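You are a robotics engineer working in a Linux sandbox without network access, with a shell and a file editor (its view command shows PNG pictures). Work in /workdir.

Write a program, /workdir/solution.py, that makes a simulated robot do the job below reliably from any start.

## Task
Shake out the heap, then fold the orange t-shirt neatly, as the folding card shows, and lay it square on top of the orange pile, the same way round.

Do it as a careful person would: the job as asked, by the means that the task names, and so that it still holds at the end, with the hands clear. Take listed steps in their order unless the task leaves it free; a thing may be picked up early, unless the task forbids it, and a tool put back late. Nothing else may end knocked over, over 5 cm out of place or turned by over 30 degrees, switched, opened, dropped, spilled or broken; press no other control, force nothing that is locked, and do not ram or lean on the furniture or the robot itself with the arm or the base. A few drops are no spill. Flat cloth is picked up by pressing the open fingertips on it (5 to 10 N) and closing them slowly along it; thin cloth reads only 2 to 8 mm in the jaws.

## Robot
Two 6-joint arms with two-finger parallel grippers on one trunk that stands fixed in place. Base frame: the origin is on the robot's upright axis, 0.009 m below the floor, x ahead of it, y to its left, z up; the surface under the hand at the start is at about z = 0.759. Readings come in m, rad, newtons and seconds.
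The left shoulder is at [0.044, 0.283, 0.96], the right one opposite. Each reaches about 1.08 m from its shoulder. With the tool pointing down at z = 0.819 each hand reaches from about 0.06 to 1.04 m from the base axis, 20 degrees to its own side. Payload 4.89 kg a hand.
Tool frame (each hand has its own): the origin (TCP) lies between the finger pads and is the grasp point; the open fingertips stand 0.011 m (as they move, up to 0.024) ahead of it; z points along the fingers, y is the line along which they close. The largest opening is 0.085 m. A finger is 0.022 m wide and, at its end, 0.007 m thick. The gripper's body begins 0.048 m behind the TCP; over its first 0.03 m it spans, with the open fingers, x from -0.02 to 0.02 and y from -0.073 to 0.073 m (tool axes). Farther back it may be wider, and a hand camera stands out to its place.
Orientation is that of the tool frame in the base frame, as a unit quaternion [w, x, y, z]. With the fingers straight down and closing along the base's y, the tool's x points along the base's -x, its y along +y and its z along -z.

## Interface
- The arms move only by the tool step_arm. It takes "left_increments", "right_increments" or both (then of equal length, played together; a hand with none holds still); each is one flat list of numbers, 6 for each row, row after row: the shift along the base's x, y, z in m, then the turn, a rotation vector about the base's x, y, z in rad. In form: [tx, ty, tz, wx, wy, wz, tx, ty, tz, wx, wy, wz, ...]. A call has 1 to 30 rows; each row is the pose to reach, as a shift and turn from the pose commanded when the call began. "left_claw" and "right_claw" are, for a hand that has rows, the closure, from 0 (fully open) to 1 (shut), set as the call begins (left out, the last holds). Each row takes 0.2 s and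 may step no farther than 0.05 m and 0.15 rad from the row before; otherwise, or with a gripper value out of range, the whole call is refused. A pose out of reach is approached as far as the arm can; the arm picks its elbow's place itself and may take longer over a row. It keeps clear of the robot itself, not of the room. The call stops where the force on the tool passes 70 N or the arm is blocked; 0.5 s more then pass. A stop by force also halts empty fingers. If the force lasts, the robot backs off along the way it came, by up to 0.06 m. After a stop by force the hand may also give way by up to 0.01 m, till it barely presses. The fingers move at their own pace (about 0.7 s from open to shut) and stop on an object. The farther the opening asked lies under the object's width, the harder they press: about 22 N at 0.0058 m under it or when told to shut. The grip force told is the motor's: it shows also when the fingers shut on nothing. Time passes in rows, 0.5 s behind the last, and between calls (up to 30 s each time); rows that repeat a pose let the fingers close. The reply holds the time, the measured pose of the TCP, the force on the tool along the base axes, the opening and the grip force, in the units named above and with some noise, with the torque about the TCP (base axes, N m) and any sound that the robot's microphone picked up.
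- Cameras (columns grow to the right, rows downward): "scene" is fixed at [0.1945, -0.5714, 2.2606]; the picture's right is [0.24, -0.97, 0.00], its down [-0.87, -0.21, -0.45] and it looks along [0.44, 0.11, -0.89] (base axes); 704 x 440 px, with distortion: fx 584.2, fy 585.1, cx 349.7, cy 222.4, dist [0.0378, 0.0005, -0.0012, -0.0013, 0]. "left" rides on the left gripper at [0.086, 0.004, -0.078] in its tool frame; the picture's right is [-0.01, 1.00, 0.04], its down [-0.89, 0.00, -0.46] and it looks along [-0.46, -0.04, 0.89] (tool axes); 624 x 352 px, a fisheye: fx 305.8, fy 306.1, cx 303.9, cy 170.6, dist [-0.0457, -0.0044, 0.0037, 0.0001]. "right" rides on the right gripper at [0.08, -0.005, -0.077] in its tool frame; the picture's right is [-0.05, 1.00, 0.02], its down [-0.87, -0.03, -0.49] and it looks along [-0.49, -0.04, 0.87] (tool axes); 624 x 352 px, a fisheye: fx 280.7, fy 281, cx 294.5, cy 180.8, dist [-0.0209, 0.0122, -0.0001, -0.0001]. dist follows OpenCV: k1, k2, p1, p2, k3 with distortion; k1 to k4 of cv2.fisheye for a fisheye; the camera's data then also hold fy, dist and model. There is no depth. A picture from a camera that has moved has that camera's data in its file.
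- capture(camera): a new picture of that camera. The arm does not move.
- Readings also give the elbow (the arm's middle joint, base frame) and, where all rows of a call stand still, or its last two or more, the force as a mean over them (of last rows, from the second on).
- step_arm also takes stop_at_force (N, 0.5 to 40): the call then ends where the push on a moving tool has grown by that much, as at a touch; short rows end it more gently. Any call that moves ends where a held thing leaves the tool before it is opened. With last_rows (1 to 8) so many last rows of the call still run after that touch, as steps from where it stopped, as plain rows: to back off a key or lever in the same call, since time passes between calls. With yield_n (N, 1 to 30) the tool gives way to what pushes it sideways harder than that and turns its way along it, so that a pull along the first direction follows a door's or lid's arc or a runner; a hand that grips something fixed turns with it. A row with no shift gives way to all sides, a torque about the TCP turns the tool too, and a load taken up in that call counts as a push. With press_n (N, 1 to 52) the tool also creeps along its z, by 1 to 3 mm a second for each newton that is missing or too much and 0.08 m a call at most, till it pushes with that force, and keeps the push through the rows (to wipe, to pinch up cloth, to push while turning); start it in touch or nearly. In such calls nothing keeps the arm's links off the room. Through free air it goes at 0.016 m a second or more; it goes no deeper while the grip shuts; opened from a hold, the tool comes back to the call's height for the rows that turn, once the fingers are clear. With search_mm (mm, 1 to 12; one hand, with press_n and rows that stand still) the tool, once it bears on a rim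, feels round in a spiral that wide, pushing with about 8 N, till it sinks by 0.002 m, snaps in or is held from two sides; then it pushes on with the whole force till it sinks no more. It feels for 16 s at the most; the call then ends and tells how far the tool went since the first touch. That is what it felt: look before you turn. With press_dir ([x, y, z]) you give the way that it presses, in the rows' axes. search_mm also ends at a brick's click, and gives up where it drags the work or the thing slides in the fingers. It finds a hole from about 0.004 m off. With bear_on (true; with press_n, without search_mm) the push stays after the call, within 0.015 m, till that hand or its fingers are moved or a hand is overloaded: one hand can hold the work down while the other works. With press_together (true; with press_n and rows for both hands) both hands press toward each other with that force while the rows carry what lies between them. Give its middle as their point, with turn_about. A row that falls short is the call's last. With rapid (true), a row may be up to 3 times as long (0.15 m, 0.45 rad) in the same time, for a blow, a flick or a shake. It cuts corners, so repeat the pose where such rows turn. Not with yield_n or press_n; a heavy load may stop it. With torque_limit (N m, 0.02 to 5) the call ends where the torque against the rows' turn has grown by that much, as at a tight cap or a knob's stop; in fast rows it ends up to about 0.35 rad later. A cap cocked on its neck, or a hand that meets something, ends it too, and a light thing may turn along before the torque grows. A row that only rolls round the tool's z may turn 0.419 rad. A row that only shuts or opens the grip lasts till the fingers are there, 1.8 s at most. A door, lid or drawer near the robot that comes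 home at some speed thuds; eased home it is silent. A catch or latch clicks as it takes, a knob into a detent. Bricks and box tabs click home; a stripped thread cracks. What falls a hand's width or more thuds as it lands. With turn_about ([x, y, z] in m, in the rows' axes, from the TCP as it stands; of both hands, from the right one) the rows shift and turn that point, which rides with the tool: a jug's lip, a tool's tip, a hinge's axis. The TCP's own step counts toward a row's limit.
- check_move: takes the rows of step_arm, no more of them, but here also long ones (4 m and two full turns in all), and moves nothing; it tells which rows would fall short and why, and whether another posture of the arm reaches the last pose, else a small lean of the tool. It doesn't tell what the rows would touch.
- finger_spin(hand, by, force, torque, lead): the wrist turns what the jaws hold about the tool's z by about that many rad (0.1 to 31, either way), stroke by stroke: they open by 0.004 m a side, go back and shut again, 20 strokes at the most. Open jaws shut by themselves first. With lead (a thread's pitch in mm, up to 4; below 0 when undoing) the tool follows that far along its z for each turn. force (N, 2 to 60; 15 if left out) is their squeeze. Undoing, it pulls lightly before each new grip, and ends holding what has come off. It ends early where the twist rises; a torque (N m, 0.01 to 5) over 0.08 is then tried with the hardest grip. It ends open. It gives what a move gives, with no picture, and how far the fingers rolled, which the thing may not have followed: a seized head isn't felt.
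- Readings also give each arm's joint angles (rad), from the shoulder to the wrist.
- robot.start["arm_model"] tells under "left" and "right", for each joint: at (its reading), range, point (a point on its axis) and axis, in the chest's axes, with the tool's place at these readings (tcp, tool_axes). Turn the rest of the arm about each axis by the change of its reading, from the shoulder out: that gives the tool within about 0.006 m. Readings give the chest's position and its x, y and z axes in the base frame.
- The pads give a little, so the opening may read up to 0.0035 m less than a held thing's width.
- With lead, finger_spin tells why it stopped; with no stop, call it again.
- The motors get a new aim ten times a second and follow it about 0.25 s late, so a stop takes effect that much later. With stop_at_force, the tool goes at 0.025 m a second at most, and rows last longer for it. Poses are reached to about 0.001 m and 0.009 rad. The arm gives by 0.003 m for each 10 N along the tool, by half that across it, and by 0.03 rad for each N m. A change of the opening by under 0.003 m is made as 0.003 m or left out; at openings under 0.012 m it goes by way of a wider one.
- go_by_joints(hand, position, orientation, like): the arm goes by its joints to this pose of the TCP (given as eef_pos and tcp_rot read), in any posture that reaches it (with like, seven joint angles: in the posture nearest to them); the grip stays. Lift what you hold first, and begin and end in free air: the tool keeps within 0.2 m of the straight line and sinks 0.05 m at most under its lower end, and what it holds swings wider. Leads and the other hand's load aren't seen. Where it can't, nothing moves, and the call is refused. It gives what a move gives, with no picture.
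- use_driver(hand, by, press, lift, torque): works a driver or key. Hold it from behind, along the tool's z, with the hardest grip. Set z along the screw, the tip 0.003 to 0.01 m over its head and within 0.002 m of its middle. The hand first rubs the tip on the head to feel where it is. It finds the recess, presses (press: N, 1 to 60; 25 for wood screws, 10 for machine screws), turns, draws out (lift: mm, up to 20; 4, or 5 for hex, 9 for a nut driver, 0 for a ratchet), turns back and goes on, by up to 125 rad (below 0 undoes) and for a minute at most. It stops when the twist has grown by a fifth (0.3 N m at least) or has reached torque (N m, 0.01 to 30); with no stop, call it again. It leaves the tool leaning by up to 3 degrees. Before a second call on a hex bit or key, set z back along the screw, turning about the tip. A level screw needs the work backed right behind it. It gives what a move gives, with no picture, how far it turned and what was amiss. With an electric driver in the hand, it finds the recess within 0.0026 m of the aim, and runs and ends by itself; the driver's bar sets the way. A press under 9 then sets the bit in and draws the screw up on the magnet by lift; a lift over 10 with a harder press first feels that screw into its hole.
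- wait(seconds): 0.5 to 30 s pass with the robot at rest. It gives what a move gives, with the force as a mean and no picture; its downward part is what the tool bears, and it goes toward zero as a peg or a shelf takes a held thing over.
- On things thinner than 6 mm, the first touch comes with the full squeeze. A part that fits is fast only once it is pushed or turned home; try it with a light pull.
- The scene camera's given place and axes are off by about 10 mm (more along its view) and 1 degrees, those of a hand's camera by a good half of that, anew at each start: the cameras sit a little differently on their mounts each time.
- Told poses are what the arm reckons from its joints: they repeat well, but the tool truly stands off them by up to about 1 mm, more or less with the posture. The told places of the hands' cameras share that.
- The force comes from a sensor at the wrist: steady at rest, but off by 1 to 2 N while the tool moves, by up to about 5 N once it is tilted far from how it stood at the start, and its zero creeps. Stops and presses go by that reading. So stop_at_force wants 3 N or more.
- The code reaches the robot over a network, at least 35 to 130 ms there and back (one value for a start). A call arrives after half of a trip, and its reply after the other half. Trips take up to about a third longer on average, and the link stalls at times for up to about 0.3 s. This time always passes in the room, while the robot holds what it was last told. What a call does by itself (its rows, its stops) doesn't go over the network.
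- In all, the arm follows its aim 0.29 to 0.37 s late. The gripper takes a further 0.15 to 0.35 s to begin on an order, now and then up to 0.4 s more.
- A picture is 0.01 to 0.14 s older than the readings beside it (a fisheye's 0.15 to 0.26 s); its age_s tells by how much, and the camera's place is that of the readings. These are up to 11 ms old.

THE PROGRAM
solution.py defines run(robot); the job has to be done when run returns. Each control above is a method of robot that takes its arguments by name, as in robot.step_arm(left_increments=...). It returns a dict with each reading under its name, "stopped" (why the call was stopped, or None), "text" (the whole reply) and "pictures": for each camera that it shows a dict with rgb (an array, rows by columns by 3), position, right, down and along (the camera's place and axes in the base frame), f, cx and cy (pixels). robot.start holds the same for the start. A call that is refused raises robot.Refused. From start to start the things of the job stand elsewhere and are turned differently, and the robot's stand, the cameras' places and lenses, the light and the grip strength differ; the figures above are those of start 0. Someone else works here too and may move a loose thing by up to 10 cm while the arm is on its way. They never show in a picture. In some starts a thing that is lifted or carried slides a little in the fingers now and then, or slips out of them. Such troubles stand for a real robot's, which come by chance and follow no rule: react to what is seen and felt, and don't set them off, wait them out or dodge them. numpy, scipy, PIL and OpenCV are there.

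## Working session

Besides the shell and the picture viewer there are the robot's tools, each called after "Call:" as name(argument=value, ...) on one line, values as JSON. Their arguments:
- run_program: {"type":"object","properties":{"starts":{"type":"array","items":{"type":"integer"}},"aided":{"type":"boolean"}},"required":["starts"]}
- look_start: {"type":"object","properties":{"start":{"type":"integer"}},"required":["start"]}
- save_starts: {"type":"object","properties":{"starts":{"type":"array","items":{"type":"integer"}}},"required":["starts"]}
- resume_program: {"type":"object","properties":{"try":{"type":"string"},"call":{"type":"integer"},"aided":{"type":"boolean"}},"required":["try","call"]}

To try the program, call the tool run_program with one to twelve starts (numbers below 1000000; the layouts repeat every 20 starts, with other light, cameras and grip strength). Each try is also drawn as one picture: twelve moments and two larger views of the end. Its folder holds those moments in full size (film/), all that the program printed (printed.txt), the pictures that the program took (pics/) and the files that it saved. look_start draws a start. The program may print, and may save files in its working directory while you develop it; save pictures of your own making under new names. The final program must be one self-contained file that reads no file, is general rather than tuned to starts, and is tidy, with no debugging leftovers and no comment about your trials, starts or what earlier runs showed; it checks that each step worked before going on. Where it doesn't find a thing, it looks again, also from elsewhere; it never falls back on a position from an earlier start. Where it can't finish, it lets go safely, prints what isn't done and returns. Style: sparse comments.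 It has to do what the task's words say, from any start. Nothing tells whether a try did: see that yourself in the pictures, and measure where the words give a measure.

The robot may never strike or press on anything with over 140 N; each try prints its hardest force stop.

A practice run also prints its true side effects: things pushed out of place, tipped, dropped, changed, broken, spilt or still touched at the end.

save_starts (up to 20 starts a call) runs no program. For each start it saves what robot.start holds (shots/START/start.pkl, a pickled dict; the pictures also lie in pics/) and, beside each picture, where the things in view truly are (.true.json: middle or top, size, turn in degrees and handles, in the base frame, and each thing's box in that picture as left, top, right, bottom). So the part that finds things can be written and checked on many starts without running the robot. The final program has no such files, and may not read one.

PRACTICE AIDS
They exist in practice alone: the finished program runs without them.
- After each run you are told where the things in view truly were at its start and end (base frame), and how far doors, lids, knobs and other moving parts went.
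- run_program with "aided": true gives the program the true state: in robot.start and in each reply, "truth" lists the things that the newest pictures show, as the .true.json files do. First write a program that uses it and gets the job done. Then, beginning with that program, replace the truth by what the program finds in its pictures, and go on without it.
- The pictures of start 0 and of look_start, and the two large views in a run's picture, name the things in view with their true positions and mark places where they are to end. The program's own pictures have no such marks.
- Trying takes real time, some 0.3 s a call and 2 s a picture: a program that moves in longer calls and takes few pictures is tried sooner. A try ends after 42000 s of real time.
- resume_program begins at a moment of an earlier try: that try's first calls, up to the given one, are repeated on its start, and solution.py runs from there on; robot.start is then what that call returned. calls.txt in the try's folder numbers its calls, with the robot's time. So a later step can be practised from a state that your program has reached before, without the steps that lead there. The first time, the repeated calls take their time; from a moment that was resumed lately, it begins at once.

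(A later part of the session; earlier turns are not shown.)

```bash
cd /workdir/dev && cat work.py mot.py
```

```text
class Bench:
    """Looking at cloth on the table and handling it."""

    def __init__(self, robot):
        self.hands = Hands(robot)
        self.park = dict(self.hands.at)
        self.table = self.home = None

    def travel(self, goal, opening=None):
        """Go to the goal by the order of moves that keeps the arms well apart."""
        H = self.hands
        goal = {**H.at, **goal}
        for _ in range(3):
            routes = [[goal]] + [[{h: goal[h]}, goal] for h in HANDS]
            routes += [[{h: self.park[h]}, {**goal, h: self.park[h]}, goal] for h in HANDS]
            apart = 0.12 * unit(goal["left"][:2] - goal["right"][:2])
            routes += [r + [{h: moved(goal[h], SIDE[h] * apart) for h in HANDS}, goal] for r in ([], [self.park])]
            enough = min(0.04, H.gap(H.at), H.gap(goal)) - 0.005
            route = next((r for r in routes if H.least_gap(r) >= enough), None) or max(routes, key=H.least_gap)
            if H.least_gap(route) < min(-0.005, H.gap(H.at) - 0.005):
                note('NO ROUTE', H.at, goal, H.gap(goal), [round(H.least_gap(r), 3) for r in routes])
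                break
            if H.move(*route, opening=opening):
                return
            say(H, 'TRAVEL FAILED')
            H.move({h: moved(s, 0.06 * unit(self.park[h][:2] - s[:2]), 0.03) for h, s in H.at.items()})
        raise Trouble("the way is blocked")

    def carry(self, *legs, **opts):
        H = self.hands
        if not H.move(*legs, **opts) or min(H.width(h) for h in HANDS if h in legs[-1]) < EMPTY:
            say(H, 'CARRY FAILED')
            raise Trouble("the t-shirt slipped or the way was blocked")

    def look_from(self, s):
        self.travel({"left": self.park["left"], "right": s}, OPENING)
        return self.hands.look("right")

    def survey(self):
        """Find the table, the heap and the pile, feel the table's height and true up the right camera."""
        H, pics = self.hands, []
        for left, right in ((0.27, -0.35), (0.1, -0.6), (0.45, -0.15)):
            for x, lean in ((0.36, -0.1), (0.54, 0.1)):
                self.travel({"left": state((x, left), 1.275, 0, (lean, 0)), "right": state((x, right), 1.275, 0, (lean, 0))})
                pics += [H.look(h) for h in HANDS]
            T = Table(pics, TABLE)
            plan = Plan((0.15, -1.1), (1.15, 0.6), 0.004)
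            colour, seen = mosaic(plan, pics, T.z + 0.03, T)
            blobs = orange_blobs(plan, colour, seen & (T.inside(plan.xy) > 0.01))
            if len(blobs) > 1 and max(b["print"] for b in blobs) > 0.001:
                break
        else:
            raise Trouble("the orange heap and the orange pile are not both in sight")
        pile = max(blobs, key=lambda b: b["print"])
        self.around = max((b for b in blobs if b is not pile), key=lambda b: b["tone"])["middle"]
        note('blobs', [(b["middle"], round(b["print"], 4), round(b["tone"], 2)) for b in blobs], T.contrast)
        self.park = {"left": state((0.42, max(T.base((0.2, 0))[1] + 0.16, 0.25)), 1.0, -0.8),
                     "right": state((0.45, min(-0.4, T.base((0.2, -0.7))[1])), 1.1, 0.5)}
        spots = T.base(list(product((0.28, 0.2, 0.4), (-0.45, -0.35, -0.55))))
        spot = max(spots, key=lambda p: min(0.24, *(np.linalg.norm(b["middle"] - p) for b in blobs)))
        self.table = T = Table(pics, self.feel(spot))
        self.reach = Reach(H, T)
        guess = Rect(pile["middle"], 0, 0.2, 0.2)
        for _ in range(3):
            cloth = self.measure(guess, 0.015, 0.037).face
            middle = np.r_[cloth.middle, T.z + 0.037]
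            near = [self.look_from(H.facing("right", middle + [0, aside, 0], distance, yaw)) for distance, yaw, aside in
                    ((0.55, 0, 0.2), (0.32, 0, 0), (0.35, -1.5, 0), (0.55, -1.5, 0), (0.55, 0, -0.1), (0.55, 1.5, 0), (0.35, 1.5, 0))]
            found = calibrate(near, middle)
            if found and cloth.print > 0.001:
                break
        else:
            raise Trouble("the print on the pile cannot be made out")
        H.fix["right"], self.top = found[0], found[1] - T.z
        pickle.dump(dict(pics=slim(pics), calib=slim(near), z=T.z, pile=middle, table=vars(T)), open('survey.pkl', 'wb'))
        self.pile = self.home = self.measure(Box(cloth, heading(cloth.middle - cloth.mark())), 0.015, self.top)
        note('TOP', self.top, 'rms', found[2])

    def feel(self, spot):
        H, opening = self.hands, 0.02
        self.travel({"left": self.park["left"], "right": state(spot, TABLE + 0.2, 0.5)}, opening)
        H.move({"right": state(spot, TABLE + 0.04, 0.5)})
        untouched = H.move({"right": state(spot, TABLE - 0.04, 0.5)}, stop_at_force=4)
        z = H.pose("right")[0][2] - tip_ahead(opening)
        H.move(H.shifted(["right"], (0, 0, 0.2)), opening=OPENING)
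        if untouched:
            raise Trouble("the table cannot be felt")
        return z

    def view(self):
        """The t-shirt's outline; where it is not at its last place, the whole table is searched."""
        H, T = self.hands, self.table
        for around in [self.around, *T.base([(0.3, -0.25), (0.5, -0.4), (0.3, -0.7)])]:
            pics, cloth = [], None
            out = unit(around - H.arm["right"].base[:2])
            targets = [around - 0.12 * out, around + 0.12 * out]
            plan = Plan(around - 0.42, around + 0.42, 0.002)
            free = (self.pile.beyond(plan.xy) > 0.03) & ((plan.xy - self.home.middle) @ T.axes[:, 1] > -0.1)
            while targets and len(pics) < 5:
                pics.append(self.look_from(H.facing("right", np.r_[targets.pop(0), T.z], 0.5, heading(out))))
                if not targets:
                    cloth = find_cloth(plan, pics, T.z + 0.003, T, free)
                    if cloth and len(cloth.cut_off) > 5:
                        targets.append(cloth.cut_off[len(cloth.cut_off) // 2])
            keep(self, 'view', pics, T.z + 0.003, cloth)
            if cloth:
                self.around = cloth.middle
                return cloth
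        raise Trouble("the t-shirt is not in sight")

    def viewpoints(self, rect):
        """Camera states along the diagonal over which the arm can best look straight down."""
        H, arm, options = self.hands, self.hands.arm["right"], []
        out = heading(rect.middle - arm.base[:2])
        for a, b in zip(rect.corners, np.roll(rect.corners, 2, 0)):
            turn = wrap(heading(a - b) + np.pi / 2 - out)
            way = [H.camera_at("right", np.r_[p, self.table.z + 0.42], out + turn) for p in (a, rect.middle, b)]
            costs = [np.linalg.norm(arm.within_reach(s) - s) + self.reach.strain("right", s)
                     + 30 * max(0, 0.03 - H.gap({**self.park, "right": s})) for s in way]
            options.append((sum(costs) + 0.05 * abs(turn), way))
        return min(options, key=lambda o: o[0])[1]

    def measure(self, guess, low, top, other=None):
        """The box of folded cloth, seen from over two opposite corners, where its thickness does not show."""
        T = self.table
        for _ in range(3):
            plan = Plan(guess.middle - 0.27, guess.middle + 0.27, 0.0015)
            free = True if other is None else other.beyond(plan.xy) > 0.02
            pics = [self.look_from(s) for s in self.viewpoints(guess)]
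            cloth, face = find_cloth(plan, pics, T.z + low, T, free), find_cloth(plan, pics[1:2], T.z + top, T, free)
            keep(self, 'box', pics, T.z + top, cloth)
            if not (cloth and face):
                raise Trouble("the folded cloth is not where it was")
            last, guess = guess, Box(cloth, guess.angle, face)
            note('BOX', guess.middle, guess.angle, guess.size, guess.excess, guess.fill, 'print', face.print * 1e4)
            if np.abs(guess.corners - last.corners).max() < 0.04 and len(cloth.cut_off) < 10:
                break
        return guess

    def hover(self, goal, opening, cloth, margin=0.013):
        """Go over the cloth, and see that it still lies where it did."""
        H, T = self.hands, self.table
        aside = {h: unit(self.park[h][:2] - s[:2]) for h, s in goal.items()}
        places = [{**self.park, **{h: moved(s, d * aside[h], z) for h, s in goal.items()}} for z, d in product((0.13, 0.08), (0, 0.03, 0.06))]
        self.travel(max(places, key=lambda p: min(0.02, H.gap(p))), opening)
        plan = Plan(cloth.middle - 0.45, cloth.middle + 0.45, 0.004)
        pics = [H.look(h) for h in goal]
        w = warmth_maps(plan, pics, T.z + 0.003, T).min(0)
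        near = np.min([np.linalg.norm(plan.xy - pic["position"][:2], axis=-1) for pic in pics], 0) < 0.3
        was = near & (cloth.plan.sample(cloth.depth, plan.xy) > margin) & (T.inside(plan.xy) > 0.01)
        bare = morph(w < 0.1, cv2.MORPH_OPEN, 0.03 / plan.res) & was
        hovered(self, pics, plan, w, was, bare)
        if bare.sum() * plan.res**2 > 0.0008:
            raise Missed("the cloth has been moved")

    def pinch(self, grips, cloth, opening, gather=False, thick=0.002):
        """Press the open fingertips on the cloth and close them. To gather, they start half an
        opening farther out and slide in, so that closing does not drag the rest of the cloth."""
        H = self.hands
        inward = {h: left_of(toward(s[3])) * np.sign((cloth.middle - s[:2]) @ left_of(toward(s[3]))) for h, s in grips.items()}
        slide = {h: gather * inward[h] * opening / 2 for h in grips}
        start = {h: moved(s, -slide[h]) for h, s in grips.items()}
        over = lambda height: {h: moved(s, z=height + dip(H.arm[h].within_reach(s), opening)) for h, s in start.items()}
        self.hover(over(0.02), opening, cloth)
        for force in (6, 8, 10):
            H.move(over(thick + 0.025), dict(over(thick), step=0.013), opening=opening)
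            H.move(*[over(thick)] * 3, {h: moved(s, slide[h]) for h, s in over(thick).items()}, press_n=force)
            say(H, 'press')
            H.move(*H.stay(start), press_n=force, opening=0)
            say(H, 'shut')
            start = {h: moved(s, 0.006 * unit(cloth.middle - s[:2])) for h, s in start.items() if H.width(h) < 0.0011}
            if not start:
                return
            opening += 0.008
            H.move(H.shifted(start, (0, 0, 0.02)), opening=opening)
        self.let_go()
        raise Missed("the fingers got no hold of the cloth")

    def put(self, legs, step):
        """Carry the cloth along the legs, let go, and stroke the held edge out flat."""
        H = self.hands
        opening = 0.016 + max(0.006, *(H.width(h) for h in legs[-1]))
        last = {h: moved(s, z=dip(H.arm[h].within_reach(s), opening)) for h, s in legs[-1].items()}
        self.carry(*(dict(leg, step=step) for leg in legs[:-1] + [last]))
        say(H, 'laid')
        away = {h: left_of(toward(s[3])) * np.sign((s[:2] - legs[-2][h][:2]) @ left_of(toward(s[3]))) for h, s in last.items()}
        out = lambda far, up, lean: {h: np.r_[moved(s, far * away[h], up)[:4], lean * s[4:]] for h, s in last.items()}
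        if not H.move(last, last, dict(out(0.04, 0, 0.75), step=0.015), out(0.045, 0.13, 0.6), opening=opening):
            self.let_go()
        say(H, 'released')

    def let_go(self):
        """Lower what the hands hold, open them and raise them clear."""
        H, z = self.hands, self.table.z if self.table else TABLE
        level = lambda h, to: moved(H.at[h], z=to - H.at[h][2])
        holding = [h for h in HANDS if EMPTY < H.width(h) < 0.016]
        if holding:
            H.move({h: level(h, min(H.at[h][2], z + 0.1)) for h in holding})
        apart = 0.03 * unit(H.at["left"][:2] - H.at["right"][:2])
        H.move(*H.stay(HANDS, 2), {h: moved(level(h, max(H.at[h][2], z + 0.2)), SIDE[h] * apart) for h in HANDS},
               opening={h: max(0.03, H.width(h)) for h in HANDS})

    def slide(self, box, goal, top):
        """Press the open fingertips lightly on folded cloth and slide it over the table."""
        H, turn = self.hands, wrap(goal.angle - box.angle)
        options = []
        for h, closing in product(HANDS, box.axes.T):
            a = self.reach.grip(box.middle, top - TIP + tip_ahead(OPENING), closing)
            strain, way = self.reach.alone(h, [a, state(goal.middle, a[2], a[3] + turn)], (0, 0))
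            tilt = max(np.linalg.norm(H.arm[h].within_reach(s) - s) for s in way)
            options.append((strain + 3 * tilt + 0.2 * abs(closing @ box.axes[:, 0]) + 0.05 * SIDE[h], h, way))
        _, h, (a, b) = min(options, key=lambda o: o[0])
        self.hover({h: a}, OPENING, box.cloth)
        H.move({h: moved(a, z=0.02)}, {h: moved(a, z=-0.008), "step": 0.012})
        H.move(*H.stay([h], 4), press_n=4)
        say(H, 'press')
        H.move({h: moved(b, z=H.at[h][2] - b[2]), "step": 0.035})
        say(H, 'press2')
        H.move(H.shifted([h], (0, 0, 0.12)))

    def push(self, box, goal):
        """Push a pile along by its side with the open fingers."""
        H, turn, way = self.hands, wrap(goal.angle - box.angle), goal.middle - box.middle
        bearing = heading(way) - box.angle - turn / 2
        skew = wrap(4 * bearing) / 4
        inward = toward(bearing - skew)
        aside = np.clip(push_point(skew, turn, np.linalg.norm(way)), -0.02, 0.02)
        contact = aside * left_of(inward) - (np.abs(inward) @ self.home.size / 2 - 0.004) * inward
        path = []
        for t in np.linspace(0, 1, 7):
            place = box.on_arc(goal, t)
            s = self.reach.grip(place.middle + place.axes @ contact, 0.004, place.axes @ inward, 0.15)
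            s[3] = place.angle + bearing - skew
            path.append(moved(s, z=dip(s, OPENING)))
        path = self.reach.alone("right", [moved(path[0], -0.05 * box.axes @ inward), *path, moved(path[-1], -0.04 * goal.axes @ inward)])[1]
        path = [moved(s, z=dip(H.arm["right"].within_reach(s), OPENING) - dip(s, OPENING)) for s in path]
        self.hover({"right": path[0]}, OPENING, box.cloth, 0.035)
        H.move({"right": path[0]}, *({"right": s, "step": 0.03} for s in path[1:]))
        say(H, 'press3')
        H.move(H.shifted(["right"], (0, 0, 0.15)))


HANDS = ("left", "right")
SIDE = {"left": 1, "right": -1}
TABLE = 0.75
TIP = 0.024
OPENING = 0.085
PINCH = 0.028
EMPTY = 0.0006


class Trouble(Exception):
    pass


class Missed(Trouble):
    """A step did not begin, so it can be tried again after a new look."""


def rotv(v):
    return cv2.Rodrigues(np.array(v, float))[0]


def unit(v):
    return np.asarray(v, float) / (np.linalg.norm(v) + 1e-12)


def cross(a, b):
    return np.array([a[1] * b[2] - a[2] * b[1], a[2] * b[0] - a[0] * b[2], a[0] * b[1] - a[1] * b[0]])


def heading(v):
    return np.arctan2(v[1], v[0])


def toward(a):
    return np.array([np.cos(a), np.sin(a)])


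def wrap(a):
    return (a + np.pi) % (2 * np.pi) - np.pi


def down(yaw=0.0, lean=(0.0, 0.0)):
    """Fingers down, turned by yaw; the tips lean toward the level vector lean by its length."""
    return rotv([lean[1], -lean[0], 0]) @ rotv([0, 0, yaw]) @ np.diag([-1.0, 1.0, -1.0])


def state(xy, z, yaw=0.0, lean=(0.0, 0.0)):
    """A hand's state: the place of its shut fingertips, its yaw and its lean."""
    return np.array([xy[0], xy[1], z, yaw, lean[0], lean[1]], float)


def tool_pose(s):
    R = down(s[3], s[4:])
    return s[:3] - TIP * R[:, 2], R


def moved(s, xy=(0.0, 0.0), z=0.0):
    return s + np.r_[xy, z, 0, 0, 0]


def tip_ahead(width):
    return np.sqrt(0.057**2 - max(width / 2 - 0.006, 0) ** 2) - 0.033


def dip(s, opening):
    """How far the lowest corner of the open fingers lies under the state's place."""
    R = down(s[3], s[4:])
    return (opening / 2 + 0.007) * abs(R[2, 1]) + 0.011 * abs(R[2, 0]) + (TIP - tip_ahead(opening)) * R[2, 2]


class Arm:
    """Closed-form posture of one arm, in the elbow-up branch that it starts in."""

    def __init__(self, model, chest):
        pt = np.array(model["point"]) + chest
        across = np.array(model["axis"][1])
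        flat = lambda v: np.linalg.norm(v - across * (v @ across))
        self.base = pt[0]
        self.upper, self.fore = flat(pt[3] - pt[1]), flat(pt[4] - pt[3])
        self.side = (pt[5] - pt[0]) @ across
        self.link = np.linalg.norm(np.cross(pt[6] - pt[5], model["axis"][6]))
        self.tool = abs((np.array(model["tcp"]) + chest - pt[5]) @ np.array(model["axis"][6]))

    def posture(self, s):
        p, R = tool_pose(s)
        z = R[:, 2]
        wrist = p - self.tool * z
        d = wrist - self.base
        pan = heading(d) - np.arcsin(np.clip(self.side / np.hypot(d[0], d[1]), -1, 1))
        out, across = np.array([np.cos(pan), np.sin(pan), 0]), np.array([-np.sin(pan), np.cos(pan), 0])
        link = unit(cross(z, across))
        knuckle = wrist - self.link * link
        end = knuckle - self.side * across
        a, b = (end - self.base) @ out, (end - self.base)[2]
        span = np.hypot(a, b)
        up = np.arctan2(b, a) + np.arccos(np.clip((self.upper**2 + span**2 - self.fore**2) / (2 * self.upper * span), -1, 1))
        elbow = self.base + self.upper * (np.cos(up) * out + [0, 0, np.sin(up)])
        shift = self.side * across
        links = [(self.base + shift, elbow + shift, 0.062), (elbow + shift, elbow, 0.062), (elbow, end, 0.048),
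                 (end - 0.1 * shift, knuckle, 0.05), (knuckle, wrist, 0.05), (wrist, p - 0.09 * z, 0.046),
                 (p + R @ [0.04, 0, -0.1], p + R @ [0.085, 0, -0.088], 0.03),
                 (p + R @ [0, -0.04, -0.06], p + R @ [0, 0.04, -0.06], 0.022), (p - 0.05 * z, p + 0.01 * z, 0.02)]
        roll = s[3] - pan + wrap(np.arctan2(cross(link, R[:, 0]) @ z, -link @ R[:, 0]) - s[3] + pan)
        room = min(span - 0.18, a - 0.065, np.hypot(*wrist[:2]) - 0.28)
        return dict(spare=self.upper + self.fore - span, room=room, links=links, roll=roll)

    def within_reach(self, s):
        """The state with as much lean added, outward or inward, as the arm needs to get there."""
        fits = lambda q: q["spare"] >= 0.015 and q["room"] >= 0
        q = self.posture(s)
        if fits(q):
            return s
        out = np.r_[0, 0, 0, 0, unit(s[:2] - self.base[:2])] * np.sign(q["room"])
        lo, hi = 0.0, 1.15
        for _ in range(9):
            mid = (lo + hi) / 2
            lo, hi = (lo, mid) if fits(self.posture(s + mid * out)) else (mid, hi)
        return s + hi * out

    def spheres(self, s):
        links = self.posture(s)["links"]
        t = np.linspace(0, 1, 9)[:, None]
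        return np.vstack([a + t * (b - a) for a, b, _ in links]), np.repeat([r for _, _, r in links], len(t))


class Hands:
    def __init__(self, robot):
        self.robot, self.now = robot, robot.start
        self.arm = {h: Arm(self.now["arm_model"][h], np.array(self.now["chest position"])) for h in HANDS}
        self.at, self.aim, self.mount, self.fix = {}, {}, {}, {}
        for h in HANDS:
            p, R = self.pose(h)
            pic = self.now["pictures"][h]
            self.mount[h] = R.T @ (pic["position"] - p), R.T @ cam_axes(pic).T
            self.at[h], self.fix[h] = np.zeros(6), np.zeros(6)
            self.resync(h)

    def pose(self, h):
        w, x, y, z = self.now[h + "_tcp_rot"]
        return np.array(self.now[h + "_eef_pos"], float), Rot.from_quat([x, y, z, w]).as_matrix()

    def width(self, h):
        return self.now[h + "_grip_width"]

    def force(self, h):
        return np.array(self.now[h + "_contact_force"], float)

    def resync(self, h, sink=0.0):
        p, R = self.pose(h)
        p = p + sink * R[:, 2]
        lean = unit(R[:2, 2]) * np.arccos(np.clip(-R[2, 2], -1, 1))
        yaw = heading(-(rotv([lean[1], -lean[0], 0]).T @ R)[:, 0])
        self.aim[h] = p, R
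        self.at[h] = np.r_[p + TIP * R[:, 2], self.at[h][3] + wrap(yaw - self.at[h][3]), lean]

    def gap(self, states):
        (a, ra), (b, rb) = (self.arm[h].spheres(self.arm[h].within_reach(states[h])) for h in HANDS)
        return (np.linalg.norm(a[:, None] - b, axis=-1) - ra[:, None] - rb).min()

    def least_gap(self, legs, start=None, samples=8):
        at, gaps = start or self.at, [1.0]
        for leg in legs:
            to = {**at, **leg}
            gaps += [self.gap({h: at[h] + t * (to[h] - at[h]) for h in HANDS}) for t in np.arange(1, samples + 1) / samples]
            at = to
        return min(gaps)

    def rows(self, legs, step, turn):
        """Tool poses for each row along straight legs; a leg may give its own step length."""
        at = {h: self.at[h] for h in HANDS if any(h in leg for leg in legs)}
        last = {h: self.aim[h] for h in at}
        rows = []
        for leg in legs:
            to = {h: np.asarray(leg.get(h, at[h]), float) for h in at}
            poses = lambda t: {h: tool_pose(self.arm[h].within_reach(at[h] + t * (to[h] - at[h]))) for h in at}
            size = lambda a, b, d: max(max(np.linalg.norm(a[h][0] - b[h][0]) / d, Rot.from_matrix(a[h][1] @ b[h][1].T).magnitude() / turn) for h in at)
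            ts = np.linspace(0, 1, 9)
            way = [poses(t) for t in ts]
            cost = np.r_[0, np.cumsum([size(a, b, leg.get("step", step)) + 1e-6 for a, b in zip(way, way[1:])])]
            n = int(np.ceil(cost[-1]))
            for t in np.interp(np.arange(1, n + 1) * cost[-1] / n, cost, ts):
                row = poses(t)
                parts = int(np.ceil(size(last, row, step) / 1.04 + 1e-9))
                for f in np.arange(1, parts + 1) / parts:
                    rows.append({h: (last[h][0] + f * (row[h][0] - last[h][0]),
                                     rotv(f * Rot.from_matrix(row[h][1] @ last[h][1].T).as_rotvec()) @ last[h][1]) for h in at})
                last = row
            at = to
        return rows, at

    def move(self, *legs, opening=None, **opts):
        """Go through the legs; tells whether the hands got to the end of them."""
        gain = 3 if opts.get("rapid") else 1
        rows, end = self.rows(legs, 0.047 * gain, 0.14 * gain)
        while rows:
            turns = [max(Rot.from_matrix(row[h][1] @ self.aim[h][1].T).magnitude() for h in row) for row in rows[:30]]
            n = next((i for i, a in enumerate(turns) if a > 2.9), len(turns))
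            part, rows = rows[:n], rows[n:]
            args = {h + "_increments": [float(v) for row in part for v in
                                        (*(row[h][0] - self.aim[h][0]), *Rot.from_matrix(row[h][1] @ self.aim[h][1].T).as_rotvec())]
                    for h in end}
            if opening is not None:
                widths = opening if isinstance(opening, dict) else dict.fromkeys(end, opening)
                args.update({h + "_claw": float(np.clip(1 - w / OPENING, 0, 1)) for h, w in widths.items()})
            self.now = self.robot.step_arm(**args, **opts)
            self.aim.update(part[-1])
            short = "out of reach" in self.now["text"] and any(np.linalg.norm(self.pose(h)[0] - self.aim[h][0]) > 0.006 for h in end)
            if self.now["stopped"] or short or "press_n" in opts:
                for h in end:
                    self.resync(h, 0.0003 * opts.get("press_n", 0))
                return not (self.now["stopped"] or short)
        self.at.update(end)
        return True

    def shifted(self, hands, by):
        return {h: self.at[h] + np.r_[by, 0, 0, 0] for h in hands}

    def stay(self, hands, n=1):
        return [{h: self.at[h] for h in hands}] * n

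    def look(self, h):
        pic = dict(self.robot.capture(camera=h)["pictures"][h], camera=h)
        pic["tool"] = (*self.pose(h), self.width(h))
        pic["told"] = np.array(pic["position"], float), cam_axes(pic)
        return corrected(pic, self.fix[h])

    def facing(self, h, target, distance, yaw=0.0, lean=(0.0, 0.0)):
        """The state in which the clear part of the hand's picture is centred on the target."""
        R = down(yaw, lean)
        place, axes = self.mount[h]
        tip = np.asarray(target) - R @ (place + distance * unit(axes @ [0, -0.22, 1]) - [0, 0, TIP])
        return state(tip, tip[2], yaw, lean)

    def camera_at(self, h, place, yaw):
        """The state in which the hand's camera looks straight down from the place."""
        lean = -0.27 * toward(yaw)
        tip = place - down(yaw, lean) @ (self.mount[h][0] - [0, 0, TIP])
        return state(tip, tip[2], yaw, lean)


def corrected(pic, fix):
    """The picture's camera data with a correction of the mount (shift and turn in tool axes)."""
    R = pic["tool"][1]
    position, axes = pic["told"]
    right, below, along = axes @ rotv(R @ fix[3:]).T
    return dict(pic, position=position + R @ fix[:3], right=right, down=below, along=along)
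```

```bash
cd /workdir/dev && cat cam.py see.py pile.py dbg.py mk.sh mklib.sh
```

```text
from contextlib import suppress
from itertools import product

import cv2
import numpy as np
from scipy import ndimage, optimize
from scipy.spatial import cKDTree
from scipy.spatial.transform import Rotation as Rot


def cam_axes(pic):
    return np.array([pic["right"], pic["down"], pic["along"]], float)


def project(pic, pts):
    q = (np.asarray(pts, float) - np.asarray(pic["position"], float)) @ cam_axes(pic).T
    d = np.asarray(pic.get("dist", np.zeros(5)), float)
    if pic.get("model") == "fisheye":
        r = np.hypot(q[..., 0], q[..., 1]) + 1e-12
        t = np.arctan2(r, q[..., 2])
        s = t * (1 + d[0] * t**2 + d[1] * t**4 + d[2] * t**6 + d[3] * t**8) / r
        x, y, ok = q[..., 0] * s, q[..., 1] * s, t < 1.3
    else:
        z = np.maximum(q[..., 2], 1e-6)
        a, b = q[..., 0] / z, q[..., 1] / z
        r2 = np.minimum(a * a + b * b, 9.0)
        k = 1 + d[0] * r2 + d[1] * r2**2 + d[4] * r2**3
        x = a * k + 2 * d[2] * a * b + d[3] * (r2 + 2 * a * a)
        y = b * k + d[2] * (r2 + 2 * b * b) + 2 * d[3] * a * b
        ok = (q[..., 2] > 0.02) & (r2 < 3.0)
    uv = np.stack([pic["f"] * x + pic["cx"], pic.get("fy", pic["f"]) * y + pic["cy"]], -1)
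    return np.where(ok[..., None], uv, -1e4)


def rays(pic, uv):
    uv = np.asarray(uv, float).reshape(-1, 1, 2)
    K = np.array([[pic["f"], 0, pic["cx"]], [0, pic.get("fy", pic["f"]), pic["cy"]], [0, 0, 1]], float)
    d = np.asarray(pic.get("dist", np.zeros(5)), float)
    if pic.get("model") == "fisheye":
        n = cv2.fisheye.undistortPoints(uv, K, d[:4])
    else:
        n = cv2.undistortPoints(uv, K, d)
    v = np.c_[n.reshape(-1, 2), np.ones(len(uv))] @ cam_axes(pic)
    return v / np.linalg.norm(v, axis=1, keepdims=True)


class Plan:
    """A level grid on which pictures are drawn from above: +x is up, +y is to the left."""

    def __init__(self, lo, hi, res):
        self.hi, self.res = np.asarray(hi, float), res
        n = np.round((self.hi - lo) / res).astype(int)
        self.shape = tuple(n)
        self.xy = self.hi - res * np.stack(np.meshgrid(np.arange(n[0]), np.arange(n[1]), indexing="ij"), -1)

    def pixel(self, xy):
        return ((self.hi - np.asarray(xy)) / self.res)[..., ::-1]

    def place(self, uv):
        return self.hi - self.res * np.asarray(uv, float)[..., ::-1]

    def sample(self, img, xy):
        uv = self.pixel(xy)
        return ndimage.map_coordinates(np.asarray(img, np.float32), [uv[..., 1], uv[..., 0]], order=1, mode="nearest")

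    def fill(self, polygon):
        m = np.zeros(self.shape, np.uint8)
        cv2.fillPoly(m, [np.round(self.pixel(polygon) * 16).astype(np.int32)], 1, shift=4)
        return m > 0

    def draw(self, pic, z):
        """The picture as it falls on height z, and how far each cell lies inside its usable part."""
        uv = project(pic, np.dstack([self.xy, np.broadcast_to(z, self.shape)])).astype(np.float32)
        rgb = cv2.remap(np.asarray(pic["rgb"], np.float32), uv[..., 0], uv[..., 1], cv2.INTER_LINEAR)
        return rgb, cv2.remap(usable(pic), uv[..., 0], uv[..., 1], cv2.INTER_LINEAR)

    def outline(self, mask):
        found = cv2.findContours(mask.astype(np.uint8), cv2.RETR_EXTERNAL, cv2.CHAIN_APPROX_NONE)[0]
        return self.place(max(found, key=cv2.contourArea)[:, 0])


def disc(r):
    r = max(1, int(round(r)))
    return cv2.getStructuringElement(cv2.MORPH_ELLIPSE, (2 * r + 1, 2 * r + 1))


def morph(mask, op, r):
    return cv2.morphologyEx(mask.astype(np.uint8), op, disc(r)) > 0


def usable(pic):
    """Pixel distance from the picture's rim and from the hand's own fingers."""
    if "usable" not in pic:
        h, w = pic["rgb"].shape[:2]
        ok = np.zeros((h, w), np.uint8)
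        ok[2:-2, 2:-2] = 1
        if pic.get("model") == "fisheye":
            v, u = np.mgrid[:h, :w]
            ok[np.hypot(u - pic["cx"], v - pic["cy"]) > 1.03 * pic["f"]] = 0
        if "tool" in pic:
            p, R, width = pic["tool"]
            for s in (-1, 1):
                for a, b, x, near, far in ((width / 2 - 0.006, width / 2 + 0.018, 0.017, -0.03, tip_ahead(width) + 0.006),
                                           (min(width / 2, 0.02), 0.075, 0.025, -0.06, tip_ahead(width) - 0.04)):
                    box = np.array([[i, s * j, k] for i in (-x, x) for j in (a, b) for k in (near, far)])
                    uv = project(pic, p + box @ R.T)
                    uv = uv[uv[:, 0] > -1e3]
                    if len(uv) > 2:
                        cv2.fillConvexPoly(ok, cv2.convexHull(uv.astype(np.int32)), 0)
        pic["usable"] = cv2.distanceTransform(ok, cv2.DIST_L2, 3)
    return pic["usable"]


def balanced(rgb, where):
    """Colours relative to the bare table top."""
    px = rgb[where]
    px = px[px.min(1) >= np.percentile(px.min(1), 55)]
    return rgb / np.maximum(np.median(px, 0), 1)


def warmth(c):
    return (c[..., 0] - c[..., 2]) / (c[..., 0] + c[..., 2] + 0.04)


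def redness(c):
    return (c[..., 0] - c[..., 1]) / (c[..., 0] + c[..., 1] + 0.04)


def turn2(a):
    return np.array([[np.cos(a), -np.sin(a)], [np.sin(a), np.cos(a)]])


class Table:
    """The top's own frame: depth from its front edge, and y from its left edge (negative on the top)."""

    def __init__(self, pics, z):
        plan = Plan((0.1, -0.9), (1.25, 0.8), 0.004)
        views = {}
        for pic in pics:
            rgb, w = plan.draw(pic, z)
            ahead = (w > 3) & (np.linalg.norm(plan.xy - (0.6, -0.25), axis=-1) < 0.25)
            c = cv2.GaussianBlur(balanced(rgb, ahead), (0, 0), 0.8)
            light = np.clip(np.log(c[..., 2] + 0.02) - 2 * np.abs(warmth(c)), -0.6, 0.1)
            views.setdefault(pic["camera"], []).append(np.where(w > 3, light, np.nan))

        def profile(pts, score):
            per_camera = []
            for lights in views.values():
                s = np.concatenate([score(plan.sample(light, pts)) for light in lights], 1)
                seen = np.isfinite(s)
                per_camera.append(np.where(seen, s, 0).sum(1) / (seen.sum(1) + 20))
            return np.min([ndimage.maximum_filter1d(s, 5) for s in per_camera], 0) + 0.3 * np.mean(per_camera, 0)

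        step = lambda v: np.clip(np.roll(v, -2, 0) - np.roll(v, 2, 0), -0.4, 0.4)
        groove = lambda v: np.clip(np.roll(v, -7, 0) + np.roll(v, 7, 0) - 2 * v, -0.1, 0.1)
        mesh = lambda a, b: np.stack(np.meshgrid(a, b, indexing="ij"), -1)
        xs, ys = np.arange(0.14, 0.48, 0.004), np.arange(0.7, -0.3, -0.004)
        best = None
        for a in np.radians(np.arange(-16, 16.1, 1.0)):
            side = profile(mesh(ys, np.arange(0.4, 0.85, 0.008))[..., ::-1] @ turn2(a).T, step)[3:-3]
            left = ys[3 + side.argmax()]
            front = profile(mesh(xs, left - np.arange(0.03, 0.7, 0.008)) @ turn2(a).T, step)[3:-3]
            if best is None or side.max() + front.max() > best[0]:
                best = side.max() + front.max(), min(side.max(), front.max()), a, xs[3 + front.argmax()], left
        _, self.contrast, self.angle, front, left = best
        self.axes, self.z = turn2(self.angle), z
        self.corner = self.axes @ [front, left]
        ds = np.arange(0.62, 0.92, 0.004)
        back = profile(self.base(mesh(ds, -np.arange(0.03, 0.6, 0.008))), groove)[8:-8]
        self.depth = ds[8 + back.argmax()]

    def base(self, q):
        return self.corner + np.asarray(q, float) @ self.axes.T

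    def own(self, xy):
        return (np.asarray(xy, float)[..., :2] - self.corner) @ self.axes

    def inside(self, xy):
        q = self.own(xy)
        return np.minimum(np.minimum(q[..., 0], self.depth - q[..., 0]), -q[..., 1])


def mosaic(plan, pics, z, table):
    total, weight = np.zeros((*plan.shape, 3), np.float32), np.zeros(plan.shape, np.float32)
    top = table.inside(plan.xy) > 0.01
    for pic in pics:
        rgb, w = plan.draw(pic, z)
        if (top & (w > 2)).sum() < 200:
            continue
        slant = np.linalg.norm(plan.xy - pic["position"][:2], axis=-1) / (pic["position"][2] - z)
        w = np.clip((w - 1.5) / 12, 0, 1) * (np.exp(-14 * slant) + 1e-12)
        total += (balanced(rgb, top & (w > 0)) * w[..., None]).astype(np.float32)
        weight += w
    return total / np.maximum(weight, 1e-30)[..., None], weight > 0


def orange_blobs(plan, colour, where):
    """Patches of orange cloth, largest first, each with its print (the pale marks within it)."""
    c = cv2.GaussianBlur(colour, (0, 0), 0.8)
    w, r = warmth(c), redness(c)
    hue = where & (w > 0.15) & (r < 0.8 * w) & (r > 0.1 * w)
    if hue.sum() < 50:
        return []
    strong = hue & (w + r > 0.72 * np.percentile((w + r)[hue], 70))
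    strong = morph(ndimage.binary_fill_holes(morph(strong, cv2.MORPH_OPEN, 0.005 / plan.res)), cv2.MORPH_OPEN, 0.02 / plan.res)
    labels, n = ndimage.label(strong)
    blobs = []
    for k in range(1, n + 1):
        m = labels == k
        if m.sum() * plan.res**2 > 0.008:
            core = morph(m, cv2.MORPH_ERODE, 0.02 / plan.res)
            pale = core & (w < 0.6 * np.median(w[m]))
            blobs.append(dict(mask=m, area=m.sum() * plan.res**2, middle=plan.xy[m].mean(0), tone=np.median((w + r)[m]),
                              print=pale.sum() * plan.res**2))
    return sorted(blobs, key=lambda b: -b["area"])


def print_image(plan, pic, z):
    """How pale each cell is next to the orange cloth round it: 0 on cloth, about 1 on the print."""
    rgb, w = plan.draw(pic, z)
    pale = rgb[..., 2] / (rgb[..., 0] + 5)
    low, high = np.percentile(pale, (35, 97))
    return np.clip((pale - low) / (high - low + 1e-6), 0, 1.2).astype(np.float32), w.min() > 1


def on_level(pic, uv, z):
    d = rays(pic, uv)
    return pic["position"] + d * ((z - pic["position"][2]) / d[:, 2:])


def calibrate(pics, middle):
    """Mount correction that makes all views agree on the pile's print, and the print's place."""
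    plan = Plan(middle[:2] - 0.062, middle[:2] + 0.062, 0.001)
    window = np.clip((0.062 - np.linalg.norm(plan.xy - middle[:2], axis=-1)) / 0.01, 0, 1).astype(np.float32)
    views = [(pic, img) for pic in pics for img, whole in [print_image(plan, pic, middle[2])] if whole]
    if len(views) < 4:
        return None
    views.sort(key=lambda v: v[0]["position"][2])
    marks = plan.pixel(middle[:2] + 0.025 * np.array([[1, 0], [0, 1], [-1, 0], [0, -1]]))
    seen = []
    for pic, img in views:
        match = cv2.matchTemplate(np.pad(img * window, 25), views[0][1] * window, cv2.TM_CCOEFF)
        warp = np.c_[np.eye(2), np.array(cv2.minMaxLoc(match)[3]) - 25].astype(np.float32)
        try:
            score, warp = cv2.findTransformECC(views[0][1], img, warp, cv2.MOTION_EUCLIDEAN, (3, 60, 1e-5), (window > 0.5).astype(np.uint8), 5)
        except cv2.error:
            continue
        if score > 0.7:
            xy = plan.place(marks @ warp[:, :2].T + warp[:, 2])
            seen.append((pic, project(pic, np.c_[xy, np.full(4, middle[2])])))
    if len(seen) < 4:
        return None

    def misfit(v):
        xy = np.array([on_level(corrected(pic, v[:6]), uv, v[6])[:, :2] for pic, uv in seen])
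        return np.r_[(xy - xy.mean(0)).ravel() / 0.0006, v[:3] / 0.004, v[3:6] / 0.008, (v[6] - middle[2]) / 0.003]

    fit = optimize.least_squares(misfit, np.r_[np.zeros(6), middle[2]], loss="soft_l1", x_scale=0.01)
    return fit.x[:6], fit.x[6], 0.0006 * np.sqrt(np.mean(fit.fun[:-7] ** 2))


import time, pickle, traceback
np.set_printoptions(precision=3, suppress=True, linewidth=200)
T0 = time.time()
D = dict(n=0, truth=None, pile=None)
def note(*a):
    with open('notes.txt', 'a') as f:
        print(*a, file=f)
def truth(A, name='orange t-shirt'):
    for t in (A.now.get('truth') or []):
        if t['name'] == name:
            return t
def say(A, s):
    t = truth(A)
    extra = [l[:150] for l in A.now['text'].split('\n') if not l.startswith(('time_s', 'left_', 'right_', 'chest', 'head', 'left joints', 'right joints'))]
    note('==', s, 'real', round(time.time() - T0), 'sim', A.now['time_s'], *[x for h in HANDS for x in (h[0].upper(), A.pose(h)[0] + TIP * A.pose(h)[1][:, 2], A.width(h), A.force(h))], extra or '')
    if t and 'own_corners' in t:
        note('     own', np.array(t['own_corners']).tolist(), 'neck', t['neck'], 'open', t['lies_open'], 'top', t['top_z'])
def tag(name):
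    D['n'] += 1
    return f"v{D['n']:02d}_{name}"
def slim(pics):
    return [{k: v for k, v in p.items() if k != 'usable'} for p in pics]
def keep(J, name, pics, z, cloth):
    t = tag(name)
    say(J.hands, f'view {t} area {cloth and round(cloth.area, 4)} print {cloth and round(cloth.print * 1e6)}')
    pickle.dump(dict(pics=slim(pics), z=z, truth=truth(J.hands), all=J.hands.now.get('truth'), at=dict(J.hands.at), **(dict(c=(cloth.edge.min(0) + cloth.edge.max(0)) / 2, lines=[cloth.edge]) if cloth else {})), open(t + '.pkl', 'wb'))
def snap(J, name, cams=HANDS):
    t = tag(name)
    for c in cams:
        cv2.imwrite(f'{t}_{c}.jpg', np.asarray(J.hands.robot.capture(camera=c)['pictures'][c]['rgb'], np.uint8)[..., ::-1])
def overtime(J):
    if J.hands.now['time_s'] > 420:
        raise RuntimeError('overtime')
def verdict(J, angle=None):
    ts = J.hands.now.get('truth') or []
    if angle is not None: note('PUSH', np.round(1000 * (J.pile.middle - J.home.middle)), round(wrap(angle - J.home.angle), 2), J.pile.size)
    t, P = truth(J.hands), [p for p in ts if p['name'].startswith('folded') and 'corners' in p]
    if t and P:
        p = max(P, key=lambda p: p['top_z']); c = np.array(p['centre'])[:2]
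        own = lambda q: np.round(1000 * (np.array(q)[..., :2] - c) @ turn2(J.pile.angle if angle is None else angle)).astype(int).tolist()
        q = sorted(own(t['corners']), key=lambda q: (q[0] > 0, q[1]))
        if angle is None: note('VERDICT', *q, 'neck', own(t['neck']), 'top', round(1000 * (t['top_z'] - p['top_z'])), 'seen', own(J.pile.middle))
def final(J):
    H = J.hands; pics = []; middle = (J.home or J.pile).middle; z = J.table.z + J.top + 0.02
    for d in np.array(((-0.06, 0), (0, -0.07), (0.06, 0), (0, 0.07))):
        pics.append(J.look_from(moved(H.facing("right", np.r_[middle, z], 0.3, 0, [-0.25, 0] - 3 * d), d)))
    keep(J, 'placed', pics, z, None)
    J.travel({"right": H.facing("right", np.r_[middle, z - 0.02], 0.3, -1.5, (0, -0.7))})
    snap(J, 'side', ('right',))
def hovered(J, pics, plan, w, was, bare):
    t = tag('hover'); note('HOVER', t, round(bare.sum() * plan.res**2 * 1e4, 1))
    img = np.dstack([np.where(np.isfinite(w), np.clip(w * 400, 0, 255), 60)] * 3).astype(np.uint8); img[was & ~morph(was, cv2.MORPH_ERODE, 1)] = (0, 255, 0); img[bare] = (0, 0, 255)
    cv2.imwrite(t + '.jpg', np.hstack([cv2.resize(img, (352, 352))] + [np.asarray(p['rgb'], np.uint8)[..., ::-1] for p in pics]))
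#!/bin/bash
cd /workdir/dev; cat "$@" > ../solution.py; python3 -m py_compile ../solution.py; date
cd /workdir/dev; cat cam.py mot.py see.py pile.py shape.py reach.py > lib.py
```

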